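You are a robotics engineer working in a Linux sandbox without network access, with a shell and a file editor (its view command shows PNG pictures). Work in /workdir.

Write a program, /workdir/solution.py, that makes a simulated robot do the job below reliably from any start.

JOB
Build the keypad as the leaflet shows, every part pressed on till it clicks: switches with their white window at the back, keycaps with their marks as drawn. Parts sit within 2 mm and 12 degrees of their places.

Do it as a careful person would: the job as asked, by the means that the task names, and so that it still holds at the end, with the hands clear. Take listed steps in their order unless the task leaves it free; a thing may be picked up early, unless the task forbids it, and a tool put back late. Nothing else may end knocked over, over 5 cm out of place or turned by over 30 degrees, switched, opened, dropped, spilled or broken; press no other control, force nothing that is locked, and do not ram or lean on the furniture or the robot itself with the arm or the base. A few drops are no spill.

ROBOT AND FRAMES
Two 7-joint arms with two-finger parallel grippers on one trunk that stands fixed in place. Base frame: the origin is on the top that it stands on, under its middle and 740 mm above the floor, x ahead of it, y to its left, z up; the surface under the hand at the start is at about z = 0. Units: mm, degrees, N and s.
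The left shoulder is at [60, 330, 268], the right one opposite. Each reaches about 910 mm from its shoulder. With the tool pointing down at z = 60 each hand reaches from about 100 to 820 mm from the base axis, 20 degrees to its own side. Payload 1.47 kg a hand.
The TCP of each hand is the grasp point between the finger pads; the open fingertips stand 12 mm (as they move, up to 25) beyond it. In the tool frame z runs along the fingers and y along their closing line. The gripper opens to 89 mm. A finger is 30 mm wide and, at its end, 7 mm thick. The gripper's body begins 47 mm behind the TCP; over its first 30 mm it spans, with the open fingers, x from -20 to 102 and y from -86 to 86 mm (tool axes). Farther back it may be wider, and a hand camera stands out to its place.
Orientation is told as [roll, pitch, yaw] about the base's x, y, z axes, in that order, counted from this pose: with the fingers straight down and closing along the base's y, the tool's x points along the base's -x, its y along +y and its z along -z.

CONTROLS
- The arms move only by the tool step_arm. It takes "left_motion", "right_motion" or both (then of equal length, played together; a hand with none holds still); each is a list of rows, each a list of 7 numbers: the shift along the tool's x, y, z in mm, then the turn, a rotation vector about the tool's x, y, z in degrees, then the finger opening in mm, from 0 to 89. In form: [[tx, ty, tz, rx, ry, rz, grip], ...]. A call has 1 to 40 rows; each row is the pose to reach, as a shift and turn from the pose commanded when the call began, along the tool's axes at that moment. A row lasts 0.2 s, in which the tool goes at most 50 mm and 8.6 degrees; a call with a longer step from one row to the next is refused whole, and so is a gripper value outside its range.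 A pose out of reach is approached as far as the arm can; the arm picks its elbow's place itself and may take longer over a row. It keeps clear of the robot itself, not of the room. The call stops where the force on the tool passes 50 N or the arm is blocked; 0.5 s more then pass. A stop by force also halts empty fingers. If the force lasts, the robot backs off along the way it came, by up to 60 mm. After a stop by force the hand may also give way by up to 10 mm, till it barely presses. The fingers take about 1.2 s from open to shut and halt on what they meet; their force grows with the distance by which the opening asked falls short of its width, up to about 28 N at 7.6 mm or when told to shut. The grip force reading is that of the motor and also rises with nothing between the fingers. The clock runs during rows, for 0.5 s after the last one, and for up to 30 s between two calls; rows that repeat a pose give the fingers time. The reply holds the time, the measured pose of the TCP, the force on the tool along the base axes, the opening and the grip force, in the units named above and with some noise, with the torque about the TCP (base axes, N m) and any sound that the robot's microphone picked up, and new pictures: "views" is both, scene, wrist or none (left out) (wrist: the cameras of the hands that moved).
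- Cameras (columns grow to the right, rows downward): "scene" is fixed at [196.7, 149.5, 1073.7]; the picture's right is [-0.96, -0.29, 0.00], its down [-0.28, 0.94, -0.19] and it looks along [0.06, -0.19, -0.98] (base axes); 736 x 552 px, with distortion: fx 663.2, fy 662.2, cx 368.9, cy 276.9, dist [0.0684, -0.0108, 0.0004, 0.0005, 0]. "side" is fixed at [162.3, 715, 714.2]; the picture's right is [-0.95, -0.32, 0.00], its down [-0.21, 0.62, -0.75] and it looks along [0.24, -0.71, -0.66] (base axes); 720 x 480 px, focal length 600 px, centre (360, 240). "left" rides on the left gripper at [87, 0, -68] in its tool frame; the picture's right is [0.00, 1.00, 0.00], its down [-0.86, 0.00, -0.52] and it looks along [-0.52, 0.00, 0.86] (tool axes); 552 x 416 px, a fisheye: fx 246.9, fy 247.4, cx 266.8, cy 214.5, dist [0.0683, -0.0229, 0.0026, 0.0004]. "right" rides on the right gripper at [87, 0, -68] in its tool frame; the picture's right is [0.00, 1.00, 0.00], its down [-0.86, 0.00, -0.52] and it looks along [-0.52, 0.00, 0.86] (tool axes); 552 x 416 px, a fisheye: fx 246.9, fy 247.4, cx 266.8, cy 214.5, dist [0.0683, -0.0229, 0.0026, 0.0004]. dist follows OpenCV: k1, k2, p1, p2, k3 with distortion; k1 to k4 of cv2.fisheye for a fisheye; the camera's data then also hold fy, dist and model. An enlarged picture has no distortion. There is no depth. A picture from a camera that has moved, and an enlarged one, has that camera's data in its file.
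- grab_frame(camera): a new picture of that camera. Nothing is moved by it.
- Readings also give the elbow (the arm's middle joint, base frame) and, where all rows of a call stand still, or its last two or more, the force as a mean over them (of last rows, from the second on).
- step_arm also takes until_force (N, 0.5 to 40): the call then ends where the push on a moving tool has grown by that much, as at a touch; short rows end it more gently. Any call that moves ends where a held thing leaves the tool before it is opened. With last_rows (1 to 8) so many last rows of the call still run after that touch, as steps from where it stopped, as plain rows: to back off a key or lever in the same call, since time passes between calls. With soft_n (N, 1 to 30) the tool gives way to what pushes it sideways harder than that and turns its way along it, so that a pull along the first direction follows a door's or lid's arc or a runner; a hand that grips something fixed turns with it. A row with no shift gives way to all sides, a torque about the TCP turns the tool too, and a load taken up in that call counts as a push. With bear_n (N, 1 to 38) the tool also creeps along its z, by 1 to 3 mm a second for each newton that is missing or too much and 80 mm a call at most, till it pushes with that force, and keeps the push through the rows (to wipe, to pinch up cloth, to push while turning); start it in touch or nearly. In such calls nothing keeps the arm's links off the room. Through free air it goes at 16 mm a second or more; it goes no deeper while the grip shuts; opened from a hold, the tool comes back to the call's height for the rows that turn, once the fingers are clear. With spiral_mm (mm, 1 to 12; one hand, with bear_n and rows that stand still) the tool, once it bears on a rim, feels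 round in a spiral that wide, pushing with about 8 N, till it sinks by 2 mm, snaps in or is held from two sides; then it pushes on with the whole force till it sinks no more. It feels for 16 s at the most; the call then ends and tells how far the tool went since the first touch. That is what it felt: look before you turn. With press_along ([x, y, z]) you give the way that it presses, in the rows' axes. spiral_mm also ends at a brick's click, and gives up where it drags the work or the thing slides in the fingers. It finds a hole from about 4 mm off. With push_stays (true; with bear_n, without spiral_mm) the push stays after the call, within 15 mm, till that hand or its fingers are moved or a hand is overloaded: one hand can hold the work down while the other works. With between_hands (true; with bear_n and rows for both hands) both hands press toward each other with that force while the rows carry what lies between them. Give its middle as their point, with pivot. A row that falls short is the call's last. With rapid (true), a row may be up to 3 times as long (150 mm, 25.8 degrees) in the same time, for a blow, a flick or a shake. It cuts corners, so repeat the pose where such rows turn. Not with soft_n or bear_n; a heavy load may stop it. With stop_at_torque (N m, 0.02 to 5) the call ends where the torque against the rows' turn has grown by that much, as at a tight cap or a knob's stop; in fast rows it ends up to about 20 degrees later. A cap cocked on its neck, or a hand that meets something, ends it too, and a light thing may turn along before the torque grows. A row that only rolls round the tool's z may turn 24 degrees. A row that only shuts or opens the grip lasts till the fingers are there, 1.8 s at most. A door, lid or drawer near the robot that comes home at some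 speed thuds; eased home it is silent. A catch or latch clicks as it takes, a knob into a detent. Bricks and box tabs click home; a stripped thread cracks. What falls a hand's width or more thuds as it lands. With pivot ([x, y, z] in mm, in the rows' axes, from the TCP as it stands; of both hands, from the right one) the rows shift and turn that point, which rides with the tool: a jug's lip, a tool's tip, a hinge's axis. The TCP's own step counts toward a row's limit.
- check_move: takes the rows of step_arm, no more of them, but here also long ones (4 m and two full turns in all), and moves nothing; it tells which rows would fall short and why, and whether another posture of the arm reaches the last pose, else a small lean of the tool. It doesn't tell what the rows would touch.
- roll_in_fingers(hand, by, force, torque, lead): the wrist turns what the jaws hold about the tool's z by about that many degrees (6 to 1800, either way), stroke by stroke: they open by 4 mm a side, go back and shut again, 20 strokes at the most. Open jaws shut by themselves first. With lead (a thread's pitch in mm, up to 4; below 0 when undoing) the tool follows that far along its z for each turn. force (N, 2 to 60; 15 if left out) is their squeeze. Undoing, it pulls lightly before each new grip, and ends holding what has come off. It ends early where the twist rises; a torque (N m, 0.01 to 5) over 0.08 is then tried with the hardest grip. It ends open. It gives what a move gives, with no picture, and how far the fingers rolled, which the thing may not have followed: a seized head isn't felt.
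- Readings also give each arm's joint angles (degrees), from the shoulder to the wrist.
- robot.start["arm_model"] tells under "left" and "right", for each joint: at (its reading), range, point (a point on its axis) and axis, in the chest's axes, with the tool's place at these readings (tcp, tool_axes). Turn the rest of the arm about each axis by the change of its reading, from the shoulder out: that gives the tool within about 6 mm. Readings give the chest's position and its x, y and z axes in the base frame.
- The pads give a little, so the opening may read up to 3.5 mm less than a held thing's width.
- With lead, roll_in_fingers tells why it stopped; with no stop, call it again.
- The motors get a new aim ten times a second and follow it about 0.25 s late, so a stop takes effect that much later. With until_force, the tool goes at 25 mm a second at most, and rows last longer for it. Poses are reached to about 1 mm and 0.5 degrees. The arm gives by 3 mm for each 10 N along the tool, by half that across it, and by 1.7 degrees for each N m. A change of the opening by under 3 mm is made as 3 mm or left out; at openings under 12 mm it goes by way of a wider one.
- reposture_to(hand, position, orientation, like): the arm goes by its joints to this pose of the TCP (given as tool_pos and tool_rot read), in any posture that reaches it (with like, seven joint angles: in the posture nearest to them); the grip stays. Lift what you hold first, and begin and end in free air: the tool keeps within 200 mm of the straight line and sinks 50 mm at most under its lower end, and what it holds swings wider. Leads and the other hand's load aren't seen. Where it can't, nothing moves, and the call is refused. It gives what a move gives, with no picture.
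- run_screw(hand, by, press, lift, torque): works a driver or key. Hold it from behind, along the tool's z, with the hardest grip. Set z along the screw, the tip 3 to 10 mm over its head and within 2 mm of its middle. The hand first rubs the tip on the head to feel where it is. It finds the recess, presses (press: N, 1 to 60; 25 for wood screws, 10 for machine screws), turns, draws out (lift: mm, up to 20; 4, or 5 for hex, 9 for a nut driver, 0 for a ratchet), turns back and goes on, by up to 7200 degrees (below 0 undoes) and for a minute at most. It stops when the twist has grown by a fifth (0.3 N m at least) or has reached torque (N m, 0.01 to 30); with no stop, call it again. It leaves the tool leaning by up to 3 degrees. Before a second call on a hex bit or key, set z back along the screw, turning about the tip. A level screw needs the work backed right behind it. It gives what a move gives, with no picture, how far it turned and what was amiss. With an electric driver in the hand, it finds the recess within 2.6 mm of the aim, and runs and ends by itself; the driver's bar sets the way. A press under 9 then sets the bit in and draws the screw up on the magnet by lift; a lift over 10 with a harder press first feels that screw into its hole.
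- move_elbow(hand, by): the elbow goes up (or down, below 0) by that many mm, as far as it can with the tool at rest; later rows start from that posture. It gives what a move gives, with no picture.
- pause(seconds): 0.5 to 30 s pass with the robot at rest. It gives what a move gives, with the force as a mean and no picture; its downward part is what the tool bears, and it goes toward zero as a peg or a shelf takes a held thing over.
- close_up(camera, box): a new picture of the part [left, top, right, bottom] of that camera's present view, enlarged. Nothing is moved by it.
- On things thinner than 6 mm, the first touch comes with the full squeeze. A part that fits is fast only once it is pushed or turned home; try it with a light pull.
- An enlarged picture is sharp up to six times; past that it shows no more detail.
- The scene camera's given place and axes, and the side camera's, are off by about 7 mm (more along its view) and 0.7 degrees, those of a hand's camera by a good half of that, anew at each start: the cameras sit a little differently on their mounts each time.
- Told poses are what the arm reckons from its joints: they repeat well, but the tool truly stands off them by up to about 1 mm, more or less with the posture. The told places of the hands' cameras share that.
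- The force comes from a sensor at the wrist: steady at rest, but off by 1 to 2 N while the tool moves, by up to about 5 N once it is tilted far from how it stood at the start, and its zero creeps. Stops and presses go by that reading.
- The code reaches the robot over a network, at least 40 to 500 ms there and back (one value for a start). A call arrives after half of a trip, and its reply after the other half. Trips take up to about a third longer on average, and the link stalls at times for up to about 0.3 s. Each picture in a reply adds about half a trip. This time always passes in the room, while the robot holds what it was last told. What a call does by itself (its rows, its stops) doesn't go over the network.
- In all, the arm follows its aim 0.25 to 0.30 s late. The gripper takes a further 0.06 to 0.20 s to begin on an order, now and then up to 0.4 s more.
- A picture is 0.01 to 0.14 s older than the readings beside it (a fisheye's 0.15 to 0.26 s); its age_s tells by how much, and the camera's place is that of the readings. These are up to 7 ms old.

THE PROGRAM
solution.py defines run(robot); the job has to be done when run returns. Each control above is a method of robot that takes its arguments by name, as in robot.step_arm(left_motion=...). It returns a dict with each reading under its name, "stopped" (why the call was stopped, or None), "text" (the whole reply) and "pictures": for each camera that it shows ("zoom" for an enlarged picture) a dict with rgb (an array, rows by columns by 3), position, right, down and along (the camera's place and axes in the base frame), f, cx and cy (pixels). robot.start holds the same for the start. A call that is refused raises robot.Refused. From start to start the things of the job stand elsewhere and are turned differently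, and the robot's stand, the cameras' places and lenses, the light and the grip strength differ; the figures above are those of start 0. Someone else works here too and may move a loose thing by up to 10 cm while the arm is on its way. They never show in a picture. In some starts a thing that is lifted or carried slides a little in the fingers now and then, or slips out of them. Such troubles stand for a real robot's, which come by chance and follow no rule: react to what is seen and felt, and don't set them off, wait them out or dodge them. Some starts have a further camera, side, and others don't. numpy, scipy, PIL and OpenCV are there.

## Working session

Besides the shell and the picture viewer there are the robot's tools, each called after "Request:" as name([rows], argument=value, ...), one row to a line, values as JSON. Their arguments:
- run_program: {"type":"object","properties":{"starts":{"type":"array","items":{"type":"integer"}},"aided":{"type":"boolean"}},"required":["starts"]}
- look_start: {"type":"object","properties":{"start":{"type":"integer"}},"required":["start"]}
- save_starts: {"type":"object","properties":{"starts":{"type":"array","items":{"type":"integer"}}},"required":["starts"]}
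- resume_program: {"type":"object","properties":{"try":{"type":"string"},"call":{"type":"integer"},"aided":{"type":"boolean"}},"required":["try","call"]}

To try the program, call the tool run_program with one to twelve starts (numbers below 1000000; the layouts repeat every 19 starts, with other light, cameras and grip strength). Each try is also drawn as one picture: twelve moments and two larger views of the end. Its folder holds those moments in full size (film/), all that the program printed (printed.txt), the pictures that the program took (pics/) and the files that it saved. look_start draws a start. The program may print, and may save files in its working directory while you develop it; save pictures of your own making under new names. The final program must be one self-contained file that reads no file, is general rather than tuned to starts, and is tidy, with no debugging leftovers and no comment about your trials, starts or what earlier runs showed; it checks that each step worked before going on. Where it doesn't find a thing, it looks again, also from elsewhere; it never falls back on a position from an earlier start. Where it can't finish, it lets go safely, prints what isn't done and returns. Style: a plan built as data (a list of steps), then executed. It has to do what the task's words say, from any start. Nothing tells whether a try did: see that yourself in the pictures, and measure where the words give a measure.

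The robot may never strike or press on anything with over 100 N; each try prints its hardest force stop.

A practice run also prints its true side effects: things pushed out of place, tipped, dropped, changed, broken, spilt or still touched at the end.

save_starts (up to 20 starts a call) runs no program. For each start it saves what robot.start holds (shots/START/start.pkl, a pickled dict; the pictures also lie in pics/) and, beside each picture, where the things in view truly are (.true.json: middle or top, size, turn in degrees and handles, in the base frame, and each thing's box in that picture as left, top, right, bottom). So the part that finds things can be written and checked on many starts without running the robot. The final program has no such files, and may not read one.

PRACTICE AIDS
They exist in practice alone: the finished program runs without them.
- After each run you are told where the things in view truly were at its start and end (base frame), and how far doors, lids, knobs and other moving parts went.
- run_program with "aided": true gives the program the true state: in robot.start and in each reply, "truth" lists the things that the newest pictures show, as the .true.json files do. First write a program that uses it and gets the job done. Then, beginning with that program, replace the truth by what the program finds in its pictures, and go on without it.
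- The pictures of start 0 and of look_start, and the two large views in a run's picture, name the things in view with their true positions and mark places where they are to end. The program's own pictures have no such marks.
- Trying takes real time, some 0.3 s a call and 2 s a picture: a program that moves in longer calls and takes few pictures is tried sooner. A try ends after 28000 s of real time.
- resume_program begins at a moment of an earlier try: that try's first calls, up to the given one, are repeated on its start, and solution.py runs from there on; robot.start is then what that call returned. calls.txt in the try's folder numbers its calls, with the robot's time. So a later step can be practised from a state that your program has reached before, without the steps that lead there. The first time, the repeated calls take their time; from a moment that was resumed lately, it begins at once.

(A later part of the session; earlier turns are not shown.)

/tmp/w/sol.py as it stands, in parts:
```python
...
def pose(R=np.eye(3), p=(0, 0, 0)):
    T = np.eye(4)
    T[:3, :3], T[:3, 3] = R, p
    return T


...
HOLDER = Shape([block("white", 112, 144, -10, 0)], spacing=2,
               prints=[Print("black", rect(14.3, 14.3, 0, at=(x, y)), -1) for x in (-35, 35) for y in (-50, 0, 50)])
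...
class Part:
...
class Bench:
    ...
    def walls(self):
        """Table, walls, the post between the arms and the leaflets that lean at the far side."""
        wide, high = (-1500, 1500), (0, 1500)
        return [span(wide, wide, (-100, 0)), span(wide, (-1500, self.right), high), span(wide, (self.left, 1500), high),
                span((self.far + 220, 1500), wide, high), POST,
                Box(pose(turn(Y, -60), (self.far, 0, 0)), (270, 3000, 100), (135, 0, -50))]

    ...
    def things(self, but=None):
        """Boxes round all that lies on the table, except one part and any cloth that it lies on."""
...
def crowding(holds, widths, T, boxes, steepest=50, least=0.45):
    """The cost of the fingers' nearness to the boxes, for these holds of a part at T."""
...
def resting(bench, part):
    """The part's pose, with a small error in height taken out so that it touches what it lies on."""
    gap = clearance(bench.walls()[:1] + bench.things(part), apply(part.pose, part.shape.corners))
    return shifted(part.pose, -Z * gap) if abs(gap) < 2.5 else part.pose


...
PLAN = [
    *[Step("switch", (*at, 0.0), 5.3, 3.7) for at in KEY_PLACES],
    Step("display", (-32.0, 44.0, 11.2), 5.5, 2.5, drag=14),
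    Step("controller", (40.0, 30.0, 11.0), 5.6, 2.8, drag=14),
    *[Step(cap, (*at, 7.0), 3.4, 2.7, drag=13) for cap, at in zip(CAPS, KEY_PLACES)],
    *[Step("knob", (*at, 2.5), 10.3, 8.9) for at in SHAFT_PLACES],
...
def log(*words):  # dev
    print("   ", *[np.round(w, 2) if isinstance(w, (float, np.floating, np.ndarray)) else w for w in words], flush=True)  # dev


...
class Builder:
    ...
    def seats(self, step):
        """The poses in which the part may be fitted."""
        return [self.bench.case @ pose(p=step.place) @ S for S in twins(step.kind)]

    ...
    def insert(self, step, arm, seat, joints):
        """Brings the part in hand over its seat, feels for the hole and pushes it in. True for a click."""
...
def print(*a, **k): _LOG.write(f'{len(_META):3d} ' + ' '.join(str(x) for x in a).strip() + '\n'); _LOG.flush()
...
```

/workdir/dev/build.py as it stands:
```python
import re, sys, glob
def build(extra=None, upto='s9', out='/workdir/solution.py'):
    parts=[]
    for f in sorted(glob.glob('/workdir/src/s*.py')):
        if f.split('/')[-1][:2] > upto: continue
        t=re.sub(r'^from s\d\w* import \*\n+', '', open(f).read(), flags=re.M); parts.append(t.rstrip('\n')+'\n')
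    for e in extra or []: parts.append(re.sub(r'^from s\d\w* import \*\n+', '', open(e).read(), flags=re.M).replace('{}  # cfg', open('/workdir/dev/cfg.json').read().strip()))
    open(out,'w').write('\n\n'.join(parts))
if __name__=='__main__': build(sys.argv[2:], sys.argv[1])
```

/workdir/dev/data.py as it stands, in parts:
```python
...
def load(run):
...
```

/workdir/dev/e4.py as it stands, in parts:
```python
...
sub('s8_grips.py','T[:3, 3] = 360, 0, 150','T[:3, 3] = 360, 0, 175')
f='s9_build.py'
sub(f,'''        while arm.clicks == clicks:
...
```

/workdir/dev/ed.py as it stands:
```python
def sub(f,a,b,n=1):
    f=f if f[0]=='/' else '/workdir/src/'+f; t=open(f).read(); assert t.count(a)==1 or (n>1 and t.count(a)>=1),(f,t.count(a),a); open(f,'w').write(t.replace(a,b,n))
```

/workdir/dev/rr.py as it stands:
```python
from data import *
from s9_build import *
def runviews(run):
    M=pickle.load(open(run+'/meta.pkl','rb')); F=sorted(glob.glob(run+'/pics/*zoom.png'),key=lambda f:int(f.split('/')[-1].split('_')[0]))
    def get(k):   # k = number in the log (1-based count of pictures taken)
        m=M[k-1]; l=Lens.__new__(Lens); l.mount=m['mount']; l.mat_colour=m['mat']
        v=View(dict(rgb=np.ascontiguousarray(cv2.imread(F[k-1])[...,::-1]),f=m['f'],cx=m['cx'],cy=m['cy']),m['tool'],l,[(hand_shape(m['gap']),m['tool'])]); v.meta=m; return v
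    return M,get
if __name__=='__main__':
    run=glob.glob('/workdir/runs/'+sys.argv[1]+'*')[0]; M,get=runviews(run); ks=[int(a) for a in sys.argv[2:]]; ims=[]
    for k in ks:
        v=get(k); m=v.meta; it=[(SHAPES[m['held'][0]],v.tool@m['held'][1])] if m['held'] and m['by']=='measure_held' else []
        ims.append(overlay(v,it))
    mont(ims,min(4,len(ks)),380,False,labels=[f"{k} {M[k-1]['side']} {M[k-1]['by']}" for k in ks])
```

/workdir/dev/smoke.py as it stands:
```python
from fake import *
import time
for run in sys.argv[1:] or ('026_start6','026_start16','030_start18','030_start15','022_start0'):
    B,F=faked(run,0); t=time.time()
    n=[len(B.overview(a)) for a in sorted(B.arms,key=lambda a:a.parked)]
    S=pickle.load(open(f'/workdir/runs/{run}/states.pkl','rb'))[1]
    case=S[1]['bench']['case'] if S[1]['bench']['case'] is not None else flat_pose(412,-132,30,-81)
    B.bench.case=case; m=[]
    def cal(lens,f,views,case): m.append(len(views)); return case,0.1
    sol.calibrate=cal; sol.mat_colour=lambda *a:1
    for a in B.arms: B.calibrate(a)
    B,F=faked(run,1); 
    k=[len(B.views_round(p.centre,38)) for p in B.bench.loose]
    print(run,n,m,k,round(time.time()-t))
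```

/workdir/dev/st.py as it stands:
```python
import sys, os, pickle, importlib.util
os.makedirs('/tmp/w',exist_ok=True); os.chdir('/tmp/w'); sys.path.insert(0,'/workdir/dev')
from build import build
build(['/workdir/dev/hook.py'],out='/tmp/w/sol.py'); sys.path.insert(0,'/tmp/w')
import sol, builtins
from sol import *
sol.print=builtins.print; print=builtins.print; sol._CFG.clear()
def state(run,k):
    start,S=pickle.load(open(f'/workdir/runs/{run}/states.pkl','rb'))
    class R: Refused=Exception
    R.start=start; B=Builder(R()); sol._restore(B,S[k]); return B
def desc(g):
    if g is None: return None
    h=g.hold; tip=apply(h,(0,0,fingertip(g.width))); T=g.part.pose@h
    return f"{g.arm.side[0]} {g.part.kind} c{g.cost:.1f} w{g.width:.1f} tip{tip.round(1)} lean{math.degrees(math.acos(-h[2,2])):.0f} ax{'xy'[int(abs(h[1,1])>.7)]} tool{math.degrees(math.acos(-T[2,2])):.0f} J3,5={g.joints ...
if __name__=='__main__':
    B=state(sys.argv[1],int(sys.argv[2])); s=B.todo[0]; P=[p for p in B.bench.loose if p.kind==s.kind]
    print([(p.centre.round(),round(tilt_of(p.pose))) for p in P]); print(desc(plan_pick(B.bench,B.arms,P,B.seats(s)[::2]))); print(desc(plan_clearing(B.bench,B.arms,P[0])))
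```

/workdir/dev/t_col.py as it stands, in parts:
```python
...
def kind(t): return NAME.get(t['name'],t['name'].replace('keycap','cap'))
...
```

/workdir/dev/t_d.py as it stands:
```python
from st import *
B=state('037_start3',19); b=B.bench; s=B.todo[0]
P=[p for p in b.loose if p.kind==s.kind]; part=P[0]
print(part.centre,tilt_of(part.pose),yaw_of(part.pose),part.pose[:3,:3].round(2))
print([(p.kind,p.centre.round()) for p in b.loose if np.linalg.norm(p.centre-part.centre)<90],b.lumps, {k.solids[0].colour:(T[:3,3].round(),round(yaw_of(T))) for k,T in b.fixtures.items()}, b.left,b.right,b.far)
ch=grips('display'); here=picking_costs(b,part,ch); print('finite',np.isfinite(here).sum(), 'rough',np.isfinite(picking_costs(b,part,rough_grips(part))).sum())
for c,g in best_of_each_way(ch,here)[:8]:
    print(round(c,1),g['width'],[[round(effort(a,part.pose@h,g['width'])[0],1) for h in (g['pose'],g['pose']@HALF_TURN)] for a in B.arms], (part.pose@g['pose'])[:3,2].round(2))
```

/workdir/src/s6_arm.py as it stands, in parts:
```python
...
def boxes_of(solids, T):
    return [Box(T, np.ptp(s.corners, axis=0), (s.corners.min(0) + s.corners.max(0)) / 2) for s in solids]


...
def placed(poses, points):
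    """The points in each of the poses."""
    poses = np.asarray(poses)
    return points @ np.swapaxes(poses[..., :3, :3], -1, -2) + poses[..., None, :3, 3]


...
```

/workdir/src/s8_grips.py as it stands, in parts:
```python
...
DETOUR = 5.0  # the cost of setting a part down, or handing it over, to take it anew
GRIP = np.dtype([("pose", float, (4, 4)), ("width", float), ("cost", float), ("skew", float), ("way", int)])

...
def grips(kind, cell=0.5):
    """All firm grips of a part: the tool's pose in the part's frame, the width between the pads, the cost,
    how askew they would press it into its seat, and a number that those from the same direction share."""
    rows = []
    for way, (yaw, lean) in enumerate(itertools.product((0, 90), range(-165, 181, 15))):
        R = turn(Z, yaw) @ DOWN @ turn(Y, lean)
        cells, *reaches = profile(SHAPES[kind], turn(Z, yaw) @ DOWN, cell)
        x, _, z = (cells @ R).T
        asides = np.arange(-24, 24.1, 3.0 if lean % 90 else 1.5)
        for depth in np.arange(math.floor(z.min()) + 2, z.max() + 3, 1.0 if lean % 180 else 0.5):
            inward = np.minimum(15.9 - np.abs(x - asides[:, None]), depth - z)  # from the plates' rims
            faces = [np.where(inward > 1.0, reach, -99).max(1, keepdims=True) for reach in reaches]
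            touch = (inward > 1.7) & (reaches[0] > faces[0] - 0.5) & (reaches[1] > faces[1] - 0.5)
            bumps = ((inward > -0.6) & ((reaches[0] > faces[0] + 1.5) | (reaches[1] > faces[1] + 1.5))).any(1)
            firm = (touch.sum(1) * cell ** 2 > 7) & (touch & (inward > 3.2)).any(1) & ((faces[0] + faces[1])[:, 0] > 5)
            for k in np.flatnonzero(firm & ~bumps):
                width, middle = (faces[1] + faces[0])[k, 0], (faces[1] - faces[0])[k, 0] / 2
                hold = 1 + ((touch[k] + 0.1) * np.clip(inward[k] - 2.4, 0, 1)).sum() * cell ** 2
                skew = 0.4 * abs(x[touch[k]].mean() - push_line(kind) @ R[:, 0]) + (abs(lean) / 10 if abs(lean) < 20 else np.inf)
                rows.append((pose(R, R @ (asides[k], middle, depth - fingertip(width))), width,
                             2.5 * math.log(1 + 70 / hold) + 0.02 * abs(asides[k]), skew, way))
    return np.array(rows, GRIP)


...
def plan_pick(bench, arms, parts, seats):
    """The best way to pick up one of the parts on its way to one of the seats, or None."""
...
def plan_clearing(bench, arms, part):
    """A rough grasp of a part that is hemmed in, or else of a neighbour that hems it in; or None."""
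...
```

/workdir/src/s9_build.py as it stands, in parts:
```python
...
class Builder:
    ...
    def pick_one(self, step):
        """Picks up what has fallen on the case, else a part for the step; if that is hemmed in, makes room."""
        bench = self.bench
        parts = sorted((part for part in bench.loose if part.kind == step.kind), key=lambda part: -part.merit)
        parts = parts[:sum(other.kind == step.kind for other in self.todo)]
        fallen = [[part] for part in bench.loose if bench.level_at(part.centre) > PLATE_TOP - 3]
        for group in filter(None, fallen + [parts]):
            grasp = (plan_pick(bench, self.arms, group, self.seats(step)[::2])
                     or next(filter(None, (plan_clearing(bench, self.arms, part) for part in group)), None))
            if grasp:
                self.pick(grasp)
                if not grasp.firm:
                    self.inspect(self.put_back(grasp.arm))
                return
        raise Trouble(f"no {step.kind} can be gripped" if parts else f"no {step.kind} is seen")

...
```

View /workdir/dev/v.png

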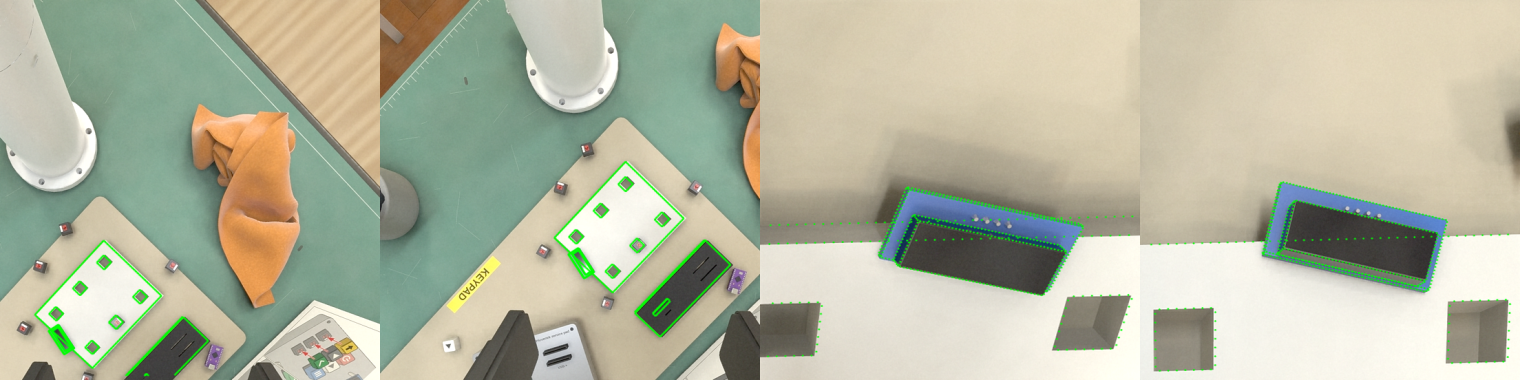

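```bash
cd /workdir; sed -i "s#run=glob.glob('/workdir/runs/'+sys.argv\[1\]+'\*')\[0\]#run=sorted(glob.glob('/workdir/runs/'+sys.argv[1]+'*'))[0]#" dev/rr.py; cat >> dev/t_d.py <<'E'
T=resting(b,part); print('rest',T[:3,3]-part.pose[:3,3])
k=np.flatnonzero((abs(ch['width']-10.8)<.1)&(ch['pose'][:,2,2]<-.99)); print(len(k), np.unique(placed(ch['pose'][k],np.array([[[0,0,25.3]]]*len(k)))[:,0,2].round(1)))
for name,boxes in dict(walls=b.walls(),things=b.things(part),cloths=b.cloths,holder=boxes_of(HOLDER.solids,b.fixtures[HOLDER])).items():
    print(name,np.isfinite(crowding(ch['pose'],ch['width'],T,boxes)).sum(), np.isfinite(crowding(ch['pose'][k],ch['width'][k],T,boxes)).sum())
for i,box in enumerate(b.things(part)):
    n=np.isfinite(crowding(ch['pose'][k],ch['width'][k],T,[box])).sum()
    if n<len(k): print(i,n,box.__dict__)
E
cd dev; python t_d.py; sed -n 1,110p ../src/s6_arm.py
```

```text
[263.29 144.59  16.62] 0.45599102991264623 167.3184677795179 [[-0.98 -0.22 -0.  ]
 [ 0.22 -0.98 -0.01]
 [-0.   -0.01  1.  ]]
[('display', array([263., 145.,  17.]))] [] {'mat': (array([310.,  12.,   8.]), 1), 'white': (array([266., 217.,  18.]), 1), 'black': (array([391., 219.,  15.]), 1)} 601.5 -585.0 481.5
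finite 0 rough 0
rest [ 0.    0.   -0.11]
from s5_find import *

# ----------------------------------------------------------------------------------------------
# Keeping clear: obstacles are boxes, the robot is a set of balls and points
# ----------------------------------------------------------------------------------------------


class Box:
    """A box of that size round a middle, both along the axes of T."""

    def __init__(self, T, size, middle=(0, 0, 0)):
        self.back, self.half = np.float32(inv(T @ pose(p=middle))), np.float32(size) / 2
        extent = np.abs(T[:3, :3]) @ self.half
        self.low, self.high = apply(T, middle) - extent, apply(T, middle) + extent

    def distances(self, columns):
        """Signed distances of points that are given as three rows of coordinates."""
        out = np.abs(self.back[:3, :3] @ columns + self.back[:3, 3:]) - self.half[:, None]
        return np.sqrt((np.maximum(out, 0) ** 2).sum(0)) + np.minimum(out.max(0), 0)

    def edge_points(self, point, reach):
        """Points 2 mm apart on those stretches of the edges that lie within reach of the point."""
        own, found = apply(self.back, point), [np.zeros((0, 3))]
        for axis, signs in itertools.product(range(3), itertools.product((-1, 1), repeat=2)):
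            low, high = np.clip(own[axis] + np.array([-reach, reach]), -self.half[axis], self.half[axis])
            line = np.tile(np.insert(signs, axis, 0) * self.half, (2 + int((high - low) / 2), 1))
            line[:, axis] = np.linspace(low, high, len(line))
            found.append(line[np.linalg.norm(line - own, axis=1) < reach])
        return apply(inv(self.back), np.vstack(found))


class Column(Box):
    """The upright cylinder within a box."""

    def distances(self, columns):
        x, y, z = self.back[:3, :3] @ columns + self.back[:3, 3:]
        return np.maximum(np.hypot(x, y) - self.half[0], np.abs(z) - self.half[2])


def span(x, y, z):
    """An upright box from its ranges."""
    ranges = np.array([x, y, z], float)
    return Box(pose(), np.ptp(ranges, axis=1), ranges.mean(1))


def boxes_of(solids, T):
    return [Box(T, np.ptp(s.corners, axis=0), (s.corners.min(0) + s.corners.max(0)) / 2) for s in solids]


def clearance(boxes, points, radii=0.0, most=60.0):
    """For each set of points (the last axis but one), the least room between their balls and the boxes."""
    columns = np.ascontiguousarray(points.reshape(-1, 3).T, np.float32)
    room, reach = np.full(columns.shape[1], np.inf, np.float32), np.max(radii) + most
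    low, high = columns.min(1, initial=np.inf) - reach, columns.max(1, initial=-np.inf) + reach
    for box in boxes:
        if (box.low < high).all() and (box.high > low).all():
            near = np.flatnonzero(columns[2] < box.high[2] + reach)
            for axis in 0, 1:
                near = near[np.abs(columns[axis, near] - (box.low + box.high)[axis] / 2) < (box.high - box.low)[axis] / 2 + reach]
            room[near] = np.minimum(room[near], box.distances(columns[:, near]))
    return np.minimum((room.reshape(points.shape[:-1]) - radii).min(-1), most)


def finger_points(opening):
    """Points on the rims of both fingers' pads, plates and backs, in the tool frame; for one opening or many."""
    pad = [(0, 1.4), (4.5, 1.4), (9, 1.4), (12.2, 1.4), (13.8, 2.2), (14.6, 4), (14.6, 9), (14.6, 15)]
    plate = [(0, 0), (4, 0), (8, 0), (12.2, 0), (14.7, 1.2), (15.9, 3.7), (15.9, 8), (15.9, 13), (15.9, 19), (15.9, 28)]
    rim = [(x, 0, back) for x, back in pad] + [(x, y, back) for x, back in plate for y in (2, 6.9)]
    rim += [(x, 13.5, back) for x, back in ((0, 12), (4.5, 12), (8.5, 12), (8.5, 20), (8.5, 28))]
    x, y, back, side = np.unique([(a * x, y, back, b) for x, y, back in rim for a in (-1, 1) for b in (-1, 1)], axis=0).T
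    opening = np.asarray(opening, float)[..., None]
    return np.stack(np.broadcast_arrays(x, side * (opening / 2 + y), fingertip(opening) - back), -1)


def finger_room(points, widths, play):
    """For each set of points in the tool frame, their least distance from fingers that open from that width by play."""
    x, y, z = np.moveaxis(np.float32(points), -1, 0)
    x, y, back = np.abs(x), np.abs(y) - np.float32(widths)[:, None] / 2, np.float32(fingertip(widths))[:, None] - z
    rooms = [np.hypot(np.maximum(np.hypot(np.maximum(x + r - wide / 2, 0), np.maximum(short + r - back, 0)) - r, 0),
                      np.maximum(np.maximum(inner - y, y - outer - play), 0)) for wide, r, inner, outer, short in FINGER]
    return np.min(rooms, (0, 2), initial=np.inf)


def hand_balls(opening):
    """The gripper behind its fingers, with the camera: rows of x, y, z and radius in the tool frame."""
    wide = opening / 2
    balls = [(0, s * y, z, r) for s in (-1, 1)
             for y, z, r in ((wide + 10, -24, 17), (wide + 27, -38, 14), (0.65 * wide + 46, -48 - 0.4 * wide, 13),
                             (28, -68, 27), (22, -100, 33), (15, -140, 38), (42, -165, 18))]
    balls += [(-48, y, z, 11) for y in (-10, 10) for z in (-88, -118)]
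    balls += [(0, 0, -66, 26), (0, 0, -180, 42), (95, 0, -83, 23), (68, 0, -104, 12), (48, 0, -118, 12)]
    return np.array(balls, float)


def placed(poses, points):
    """The points in each of the poses."""
    poses = np.asarray(poses)
    return points @ np.swapaxes(poses[..., :3, :3], -1, -2) + poses[..., None, :3, 3]


# ----------------------------------------------------------------------------------------------
# The arms
# ----------------------------------------------------------------------------------------------

CRUISE = 85.0  # height of the hand's lowest point between places
REST = np.array([0.0, -20, 0, 95, 0, 105, 0])  # the hand high in front of its own shoulder
HIGH = np.array([25.0, -15, 0, 115, 0, 80])  # the first six joints with the hand high over the bench
POST = span((-70, 80), (-60, 60), (0, 1500))  # between the arms
LITTER = span((-1500, 1500), (-1500, 1500), (0, 30))  # where small things may lie unseen
ARM_ROOM = 10.0  # kept between an arm and the roomTraceback (most recent call last):
  File "/workdir/dev/t_d.py", line 10, in <module>
    k=np.flatnonzero((abs(ch['width']-10.8)<.1)&(ch['pose'][:,2,2]<-.99)); print(len(k), np.unique(placed(ch['pose'][k],np.array([[[0,0,25.3]]]*len(k)))[:,0,2].round(1)))
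                                                                                                   ~~~~~~^^^^^^^^^^^^^^^^^^^^^^^^^^^^^^^^^^^^^^^^^^^^^^^
  File "/tmp/w/sol.py", line 939, in placed
    return points @ np.swapaxes(poses[..., :3, :3], -1, -2) + poses[..., None, :3, 3]
           ~~~~~~~^~~~~~~~~~~~~~~~~~~~~~~~~~~~~~~~~~~~~~~~~
ValueError: matmul: Input operand 1 has a mismatch in its core dimension 0, with gufunc signature (n?,k),(k,m?)->(n?,m?) (size 3 is different from 0)
```

```bash
cd /workdir; W=170 dev/lg 021_start3 '.' 111 124 | grep -v -E "STATE|case" | head -30; grep -n "firm = \|bumps = " bak/src_ctx*/s8_grips.py | cut -c1-220; grep -lE "pick.*display.* 10\.8" runs/*/log.txt
```

```text
111 seated [0.15 0.04 0.39 -0.09 1.01 0.39] 0.81
111 ==== step display (-32.0, 44.0, 11.2)
111 pick left display [263.38 144.86 16.55] 0.74 7.39 10.8 [0. -2.5 1.92] [0. 0. -1.]
113 refit 0.88 0.86 [-0.55 0.32 -0.96 1.21 0.11 0.09]
113 arrived [0.36 0.35 -0.43 -0.09 0.23 -0.05] [0.7 -0.3 0.6]
113 shut [0.12 0.2 -0.23 -0.09 0.23 -0.05] 11.2 10.8 [0.85 -0.47 0.53]
114 held 11.2 [-0. 0.08 0.24] [-2.46 -0.38 0.] 0.77 [0.77, 0.76, 0.76]
116 held 11.2 [0.1 0.09 -0.13] [-0.23 0.35 -0.11] 0.79 [0.79, 0.78, 0.79]
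117 peck [0. 0.] [0.44 0.05] [-0.86 0.4 -0.01 0.21 -0.13 0.19] -1.4 [0.92 -2.26 -9.61] 1
117 height -1.4 [-0.86 0.4] 1
119 seated [0.44 -0.14 0.13 0.22 -0.65 -0.69] 0.82
119 ==== step controller (40.0, 30.0, 11.0)
119 pick left controller [434.44 278.9 13.87] 0.66 7.6 17.8 [15. 0. -5.93] [0. 0. -1.]
121 refit 0.8 0.76 [0.73 0.11 -0.29 1.17 -0.61 0.14]
121 arrived [0.41 -0.33 -0.47 0.08 -0.12 -0.17] [0.5 -0.3 0.4]
121 shut [-0.01 0.46 -0.16 0.08 -0.12 -0.17] 18.0 17.8 [0.66 -0.26 0.22]
122 held 18.0 [0.05 -0.18 -0.38] [0.45 -0.57 0.1] 0.75 [0.75, 0.75, 0.75]
122 set down [206.17 -4.65 13.84] -0.4 [0.44 -0.15 2.68]
bak/src_ctx4/s8_grips.py:42:            bumps = ((inward > -0.6) & ((reaches[0] > faces[0] + 1.5) | (reaches[1] > faces[1] + 1.5))).any(1)
bak/src_ctx5/s8_grips.py:42:            bumps = ((inward > -0.6) & ((reaches[0] > faces[0] + 1.5) | (reaches[1] > faces[1] + 1.5))).any(1)
bak/src_ctx6/s8_grips.py:42:            bumps = ((inward > -0.6) & ((reaches[0] > faces[0] + 1.5) | (reaches[1] > faces[1] + 1.5))).any(1)
bak/src_ctx6/s8_grips.py:43:            firm = (touch.sum(1) * cell ** 2 > 7) & (touch & (inward > 3.2)).any(1) & ((faces[0] + faces[1])[:, 0] > 5)
bak/src_ctx7/s8_grips.py:42:            bumps = ((inward > -0.6) & ((reaches[0] > faces[0] + 1.5) | (reaches[1] > faces[1] + 1.5))).any(1)
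bak/src_ctx7/s8_grips.py:43:            firm = (touch.sum(1) * cell ** 2 > 7) & (touch & (inward > 3.2)).any(1) & ((faces[0] + faces[1])[:, 0] > 5)
runs/017_start3/log.txt
runs/021_start10/log.txt
runs/021_start17/log.txt
runs/021_start3/log.txt
runs/026_start31/log.txt
runs/031_start18/log.txt
```

```bash
cd /workdir; for r in 017_start3 021_start10 021_start17 026_start31 031_start18; do echo == $r; grep -E -A9 "pick.*display.* 10\.8" runs/$r/log.txt | grep -vE "STATE|case|arrived|None" | sed -e 's/  */ /g' | cut -c1-130 | head -9; done; grep -n "firm = " bak/src_ctx5/s8_grips.py bak/src_ctx4/s8_grips.py; grep -n -A1 "bumps = " bak/src_ctx5/s8_grips.py
```

```text
== 017_start3
135 pick left display [263.34 144.77 15.94] 0.66 7.46 10.8 [ 0. -2.5 1.92] [ 0. 0. -1.]
137 refit 0.89 [ 0.01 0.03 0.96 0.54 -0.74 -0.09]
== 021_start10
 75 pick right display [326.99 85.03 14.55] 10.48 6.79 10.8 [ 0. -2.5 1.92] [ 0. 0. -1.]
 77 refit 0.83 0.8 [ 0.73 -0.02 -1.22 0.37 -0.84 0.08]
 77 shut [-0.13 -0.58 0.41 0.11 0.16 0.02] 12.5 10.8 [-0.12 -0.55 2.08]
 77 Trouble: the fingers didn't shut on the display as they should.
 87 room -633.0 558.0 531.0 3 [(np.float64(0.96), 378.0, 279.0), (np.float64(0.95), 324.0, 68.0), (np.float64(0.95), 340.0, 74.0),
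 90 inspect 3 [340.5 73.5 13. ] display 0.83 0.25 [332.11 70.07 12.83] 178.43 -164.48
 90 ==== step display (-32.0, 44.0, 11.2)
== 021_start17
 83 pick right display [235.66 4.87 10.8 ] 31.22 6.63 39.9 [ 0. 13.5 -4.59] [ 0. 0. -1.]
 85 refit 0.87 0.88 [ 0.3 0.65 -0.68 0.38 0.12 0.01]
 85 shut [-0.63 -0.18 0.61 -0.15 -0. 0.02] 40.0 39.9 [ 0.35 -0.36 1.16]
 86 held 40.0 [-1.25 0.11 0.21] [ 1.45 -0.3 -1.6 ] 0.84 [0.83, 0.82, 0.82]
 88 held 40.0 [-0.26 -0.02 0.93] [-0.78 0.41 0.74] 0.78 [0.78, 0.61, 0.78]
 89 peck [0. 0.] [ 0.11 -0.1 ] [ 0.34 -0.35 0.09 0.13 -0.4 -0.11] 0.76 [-2.01 0.62 -7.27] 1
== 026_start31
129 pick right display [484.14 62.77 10.8 ] 30.15 8.26 39.9 [ 0. 13.43 -7.83] [-0. -0.26 -0.97]
131 refit 0.9 0.91 [-0.27 0.02 -0.45 -0.2 0.25 0.01]
131 shut [ 0.14 0.22 0.02 0.2 0.05 -0.06] 40.1 39.9 [-0.74 -0.41 -0.02]
132 held 40.1 [-0.1 -0.08 -0.32] [0.27 0.3 0.21] 0.8 [0.8, 0.79, 0.58]
134 held 40.1 [-0.07 -0.01 0.01] [ 0.07 -0.27 -0.01] 0.79 [0.79, 0.55, 0.5]
135 peck [0. 0.] [-0.15 -0.36] [ 0.45 0.15 0.24 -0.01 -0.97 -0.09] -0.42 [-1.19 -1.05 -9.48] 1
== 031_start18
177 pick left display [339.05 226.5 10.84] 30.23 7.27 39.9 [ 0. 13.5 -4.59] [ 0. 0. -1.]
179 refit 0.89 0.9 [-0.39 -0.18 -0.44 -0.09 -0.43 0.21]
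179 shut [ 0.04 0.06 -0.15 0.01 -0.14 0.02] 40.0 39.9 [ 0.85 -0.44 0.81]
180 held 40.0 [-0.19 -0.03 0.05] [ 0.27 0.73 -0.31] 0.86 [0.86, 0.85, 0.86]
182 held 40.0 [ 0.04 -0.01 0.01] [ 0.07 0.24 -0.02] 0.8 [0.8, 0.79, 0.59]
183 peck [0. 0.] [ 0.05 -0.02] [-0.23 0.09 0. 0.24 -0. 0.34] 0.04 [ 0.94 0.63 -7.21] 1
42:            bumps = ((inward > -0.6) & ((reaches[0] > faces[0] + 1.5) | (reaches[1] > faces[1] + 1.5))).any(1)
43-            for k in np.flatnonzero(~bumps & (touch.sum(1) * cell ** 2 > 7)):
```

```bash
cd /workdir; cat > /tmp/e.py <<'E'
import sys; sys.path.insert(0,'/workdir/dev')
from ed import sub
sub('s8_grips.py','''            firm = (touch.sum(1) * cell ** 2 > 7) & (touch & (inward > 3.2)).any(1) & ((faces[0] + faces[1])[:, 0] > 5)
''','''            firm = (touch.sum(1) * cell ** 2 > 7) & ((faces[0] + faces[1])[:, 0] > 5)
            shallow = ~(touch & (inward > 3.2)).any(1)
''')
sub('s8_grips.py','''2.5 * math.log(1 + 70 / hold) + 0.02 * abs(asides[k]), skew, way))''','''2.5 * math.log(1 + 70 / hold) + 0.02 * abs(asides[k]) + 4 * DETOUR * shallow[k], skew, way))''')
E
python /tmp/e.py; cat > dev/t_all.py <<'E'
from st import *
import glob,time
seen={}
for d in sorted(glob.glob('/workdir/runs/0[123]*_start*'),reverse=True):
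    lay=int(d.split('start')[-1])%19
    if lay in seen or not os.path.exists(d+'/states.pkl'): continue
    try:
        S=pickle.load(open(d+'/states.pkl','rb'))[1]
        if len(S)>1 and S[0]['at']=='take_stock' and S[0]['call']==0 and len(S[1]['bench']['loose'])>=15: seen[lay]=os.path.basename(d)
    except Exception as e: pass
print(sorted(seen.items()))
for lay,run in sorted(seen.items()):
    if sys.argv[1:] and str(lay) not in sys.argv[1:]: continue
    B=state(run,1); out=[]; t=time.time()
    for step in PLAN:
        P=[p for p in B.bench.loose if p.kind==step.kind]
        g=plan_pick(B.bench,B.arms,P,B.seats(step)[::2]) if P else None
        out.append(f"{step.kind[:3]}:{g.cost:.0f}" if g else f"{step.kind[:3]}:NONE"+('' if not P or plan_clearing(B.bench,B.arms,P[0]) else '!!'))
        if P: B.bench.loose.remove(g.part if g else P[0])
        B.bench.fitted.append(Part(step.kind,pose(p=step.place)))
    print(lay,' '.join(out),round(time.time()-t),flush=True)
E
cd dev; timeout 560 python t_all.py
```

```text
[(0, '022_start0'), (1, '037_start1'), (2, '026_start2'), (3, '037_start3'), (4, '037_start4'), (5, '026_start5'), (6, '031_start6'), (7, '026_start26'), (8, '022_start8'), (9, '031_start9'), (10, '037_start10'), (11, '021_start11'), (12, '026_start31'), (13, '031_start13'), (14, '031_start14'), (15, '031_start15'), (16, '026_start16'), (18, '037_start37')]
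0 swi:4 swi:4 swi:5 swi:4 swi:14 swi:17 dis:27 con:4 red:2 whi:3 blu:3 yel:3 gre:3 gre:3 kno:2 kno:2 11
1 swi:4 swi:3 swi:4 swi:5 swi:5 swi:12 dis:9 con:6 red:3 whi:5 blu:5 yel:7 gre:3 gre:4 kno:2 kno:14 8
2 swi:3 swi:4 swi:4 swi:5 swi:8 swi:12 dis:7 con:6 red:2 whi:3 blu:3 yel:2 gre:3 gre:3 kno:2 kno:3 9
3 swi:4 swi:4 swi:4 swi:4 swi:5 swi:11 dis:27 con:7 red:2 whi:3 blu:3 yel:3 gre:3 gre:3 kno:2 kno:2 11
4 swi:4 swi:4 swi:4 swi:4 swi:4 swi:13 dis:27 con:12 red:2 whi:3 blu:5 yel:7 gre:3 gre:3 kno:2 kno:2 7
5 swi:4 swi:4 swi:4 swi:4 swi:6 swi:16 dis:12 con:5 red:3 whi:4 blu:4 yel:4 gre:3 gre:8 kno:2 kno:2 8
6 swi:4 swi:5 swi:6 swi:5 swi:10 swi:12 dis:7 con:8 red:3 whi:3 blu:9 yel:3 gre:3 gre:3 kno:2 kno:2 10
7 swi:4 swi:4 swi:4 swi:4 swi:8 swi:10 dis:8 con:12 red:2 whi:3 blu:3 yel:2 gre:3 gre:4 kno:2 kno:2 7
8 swi:3 swi:4 swi:4 swi:4 swi:4 swi:10 dis:10 con:7 red:3 whi:3 blu:10 yel:4 gre:3 gre:3 kno:2 kno:4 7
9 swi:3 swi:4 swi:5 swi:4 swi:5 swi:6 dis:7 con:NONE red:2 whi:3 blu:3 yel:7 gre:3 gre:3 kno:2 kno:2 8
10 swi:3 swi:4 swi:4 swi:4 swi:4 swi:5 dis:27 con:4 red:3 whi:3 blu:3 yel:3 gre:3 gre:3 kno:4 kno:6 5
11 swi:4 swi:4 swi:4 swi:4 swi:5 swi:NONE dis:8 con:5 red:3 whi:4 blu:4 yel:7 gre:3 gre:5 kno:2 kno:2 6
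12 swi:3 swi:4 swi:5 swi:4 swi:8 swi:11 dis:8 con:5 red:3 whi:3 blu:3 yel:14 gre:3 gre:3 kno:2 kno:2 6
13 swi:4 swi:4 swi:4 swi:4 swi:4 swi:6 dis:9 con:6 red:3 whi:3 blu:6 yel:3 gre:3 gre:12 kno:2 kno:2 7
14 swi:4 swi:4 swi:4 swi:4 swi:4 swi:5 dis:NONE con:5 red:3 whi:3 blu:3 yel:3 gre:3 gre:3 kno:2 kno:2 8
15 swi:3 swi:4 swi:4 swi:4 swi:4 swi:7 dis:11 con:4 red:2 whi:4 blu:5 yel:7 gre:3 gre:31 kno:2 kno:2 9
16 swi:3 swi:4 swi:4 swi:4 swi:14 swi:16 dis:7 con:7 red:3 whi:3 blu:3 yel:4 gre:3 gre:3 kno:2 kno:2 7
18 swi:4 swi:4 swi:4 swi:4 swi:9 swi:NONE dis:7 con:4 red:3 whi:4 blu:8 yel:3 gre:3 gre:5 kno:2 kno:2 7
```

```bash
cd /workdir; cat > /tmp/e.py <<'E'
import sys; sys.path.insert(0,'/workdir/dev')
from ed import sub
sub('s8_grips.py','4 * DETOUR * shallow[k]','LAST_RESORT * shallow[k]')
sub('s8_grips.py','GRIP = np.dtype','LAST_RESORT = 100.0  # the cost of holding a part with only the very ends of the pads\nGRIP = np.dtype')
sub('s9_build.py','''            grasp = (plan_pick(bench, self.arms, group, self.seats(step)[::2])
                     or next(filter(None, (plan_clearing(bench, self.arms, part) for part in group)), None))
''','''            grasp = plan_pick(bench, self.arms, group, self.seats(step)[::2])
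            if not grasp or grasp.cost > LAST_RESORT:
                grasp = next(filter(None, (plan_clearing(bench, self.arms, part) for part in group)), grasp)
''')
E
python /tmp/e.py; cd dev; sed -i 's/^        out.append(f"{step.kind\[:3\]}:{g.cost:.0f}" if g else.*$/        c=plan_clearing(B.bench,B.arms,P[0]) if P and (not g or g.cost>100) else 0\n        out.append(f"{step.kind[:3]}:"+(f"{g.cost:.0f}" if g else "NONE")+("" if c==0 else "!!" if c is None else f"(rough {c.part.kind[:3]} {c.cost:.0f})"))/' t_all.py; timeout 560 python t_all.py 0 3 4 9 10 11 14 15 18 | tail -9; python smoke.py | grep -v calibrated | tail -3; cd ..; python dev/build.py s9 dev/hook.py; grep -n "# cfg\|^_CFG = " solution.py
```

```text
0 swi:4 swi:4 swi:5 swi:4 swi:14 swi:17 dis:107(rough dis 3) con:4 red:2 whi:3 blu:3 yel:3 gre:3 gre:3 kno:2 kno:2 12
3 swi:4 swi:4 swi:4 swi:4 swi:5 swi:11 dis:107!! con:7 red:2 whi:3 blu:3 yel:3 gre:3 gre:3 kno:2 kno:2 10
4 swi:4 swi:4 swi:4 swi:4 swi:4 swi:13 dis:107(rough dis 4) con:12 red:2 whi:3 blu:5 yel:7 gre:3 gre:3 kno:2 kno:2 7
9 swi:3 swi:4 swi:5 swi:4 swi:5 swi:6 dis:7 con:NONE(rough con 2) red:2 whi:3 blu:3 yel:7 gre:3 gre:3 kno:2 kno:2 7
10 swi:3 swi:4 swi:4 swi:4 swi:4 swi:5 dis:107(rough dis 2) con:4 red:3 whi:3 blu:3 yel:3 gre:3 gre:3 kno:4 kno:6 7
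11 swi:4 swi:4 swi:4 swi:4 swi:5 swi:NONE dis:8 con:5 red:3 whi:4 blu:4 yel:7 gre:3 gre:5 kno:2 kno:2 7
14 swi:4 swi:4 swi:4 swi:4 swi:4 swi:5 dis:NONE(rough dis 2) con:5 red:3 whi:3 blu:3 yel:3 gre:3 gre:3 kno:2 kno:2 8
15 swi:3 swi:4 swi:4 swi:4 swi:4 swi:7 dis:11 con:4 red:2 whi:4 blu:5 yel:7 gre:3 gre:31 kno:2 kno:2 9
18 swi:4 swi:4 swi:4 swi:4 swi:9 swi:NONE(rough swi 1) dis:7 con:4 red:3 whi:4 blu:8 yel:3 gre:3 gre:5 kno:2 kno:2 8
030_start18 [6, 4] [2, 4] [] 0
030_start15 [6, 4] [4, 2] [] 0
022_start0 [6, 4] [4, 3] [3, 3, 3, 3, 3, 3, 3, 3, 3, 3, 3, 3, 3, 3, 3, 3] 3
2240:_CFG = {}
2241:_CFG = dict(_CFG, **_CFG.get(os.getcwd().split('start')[-1], {}))
```

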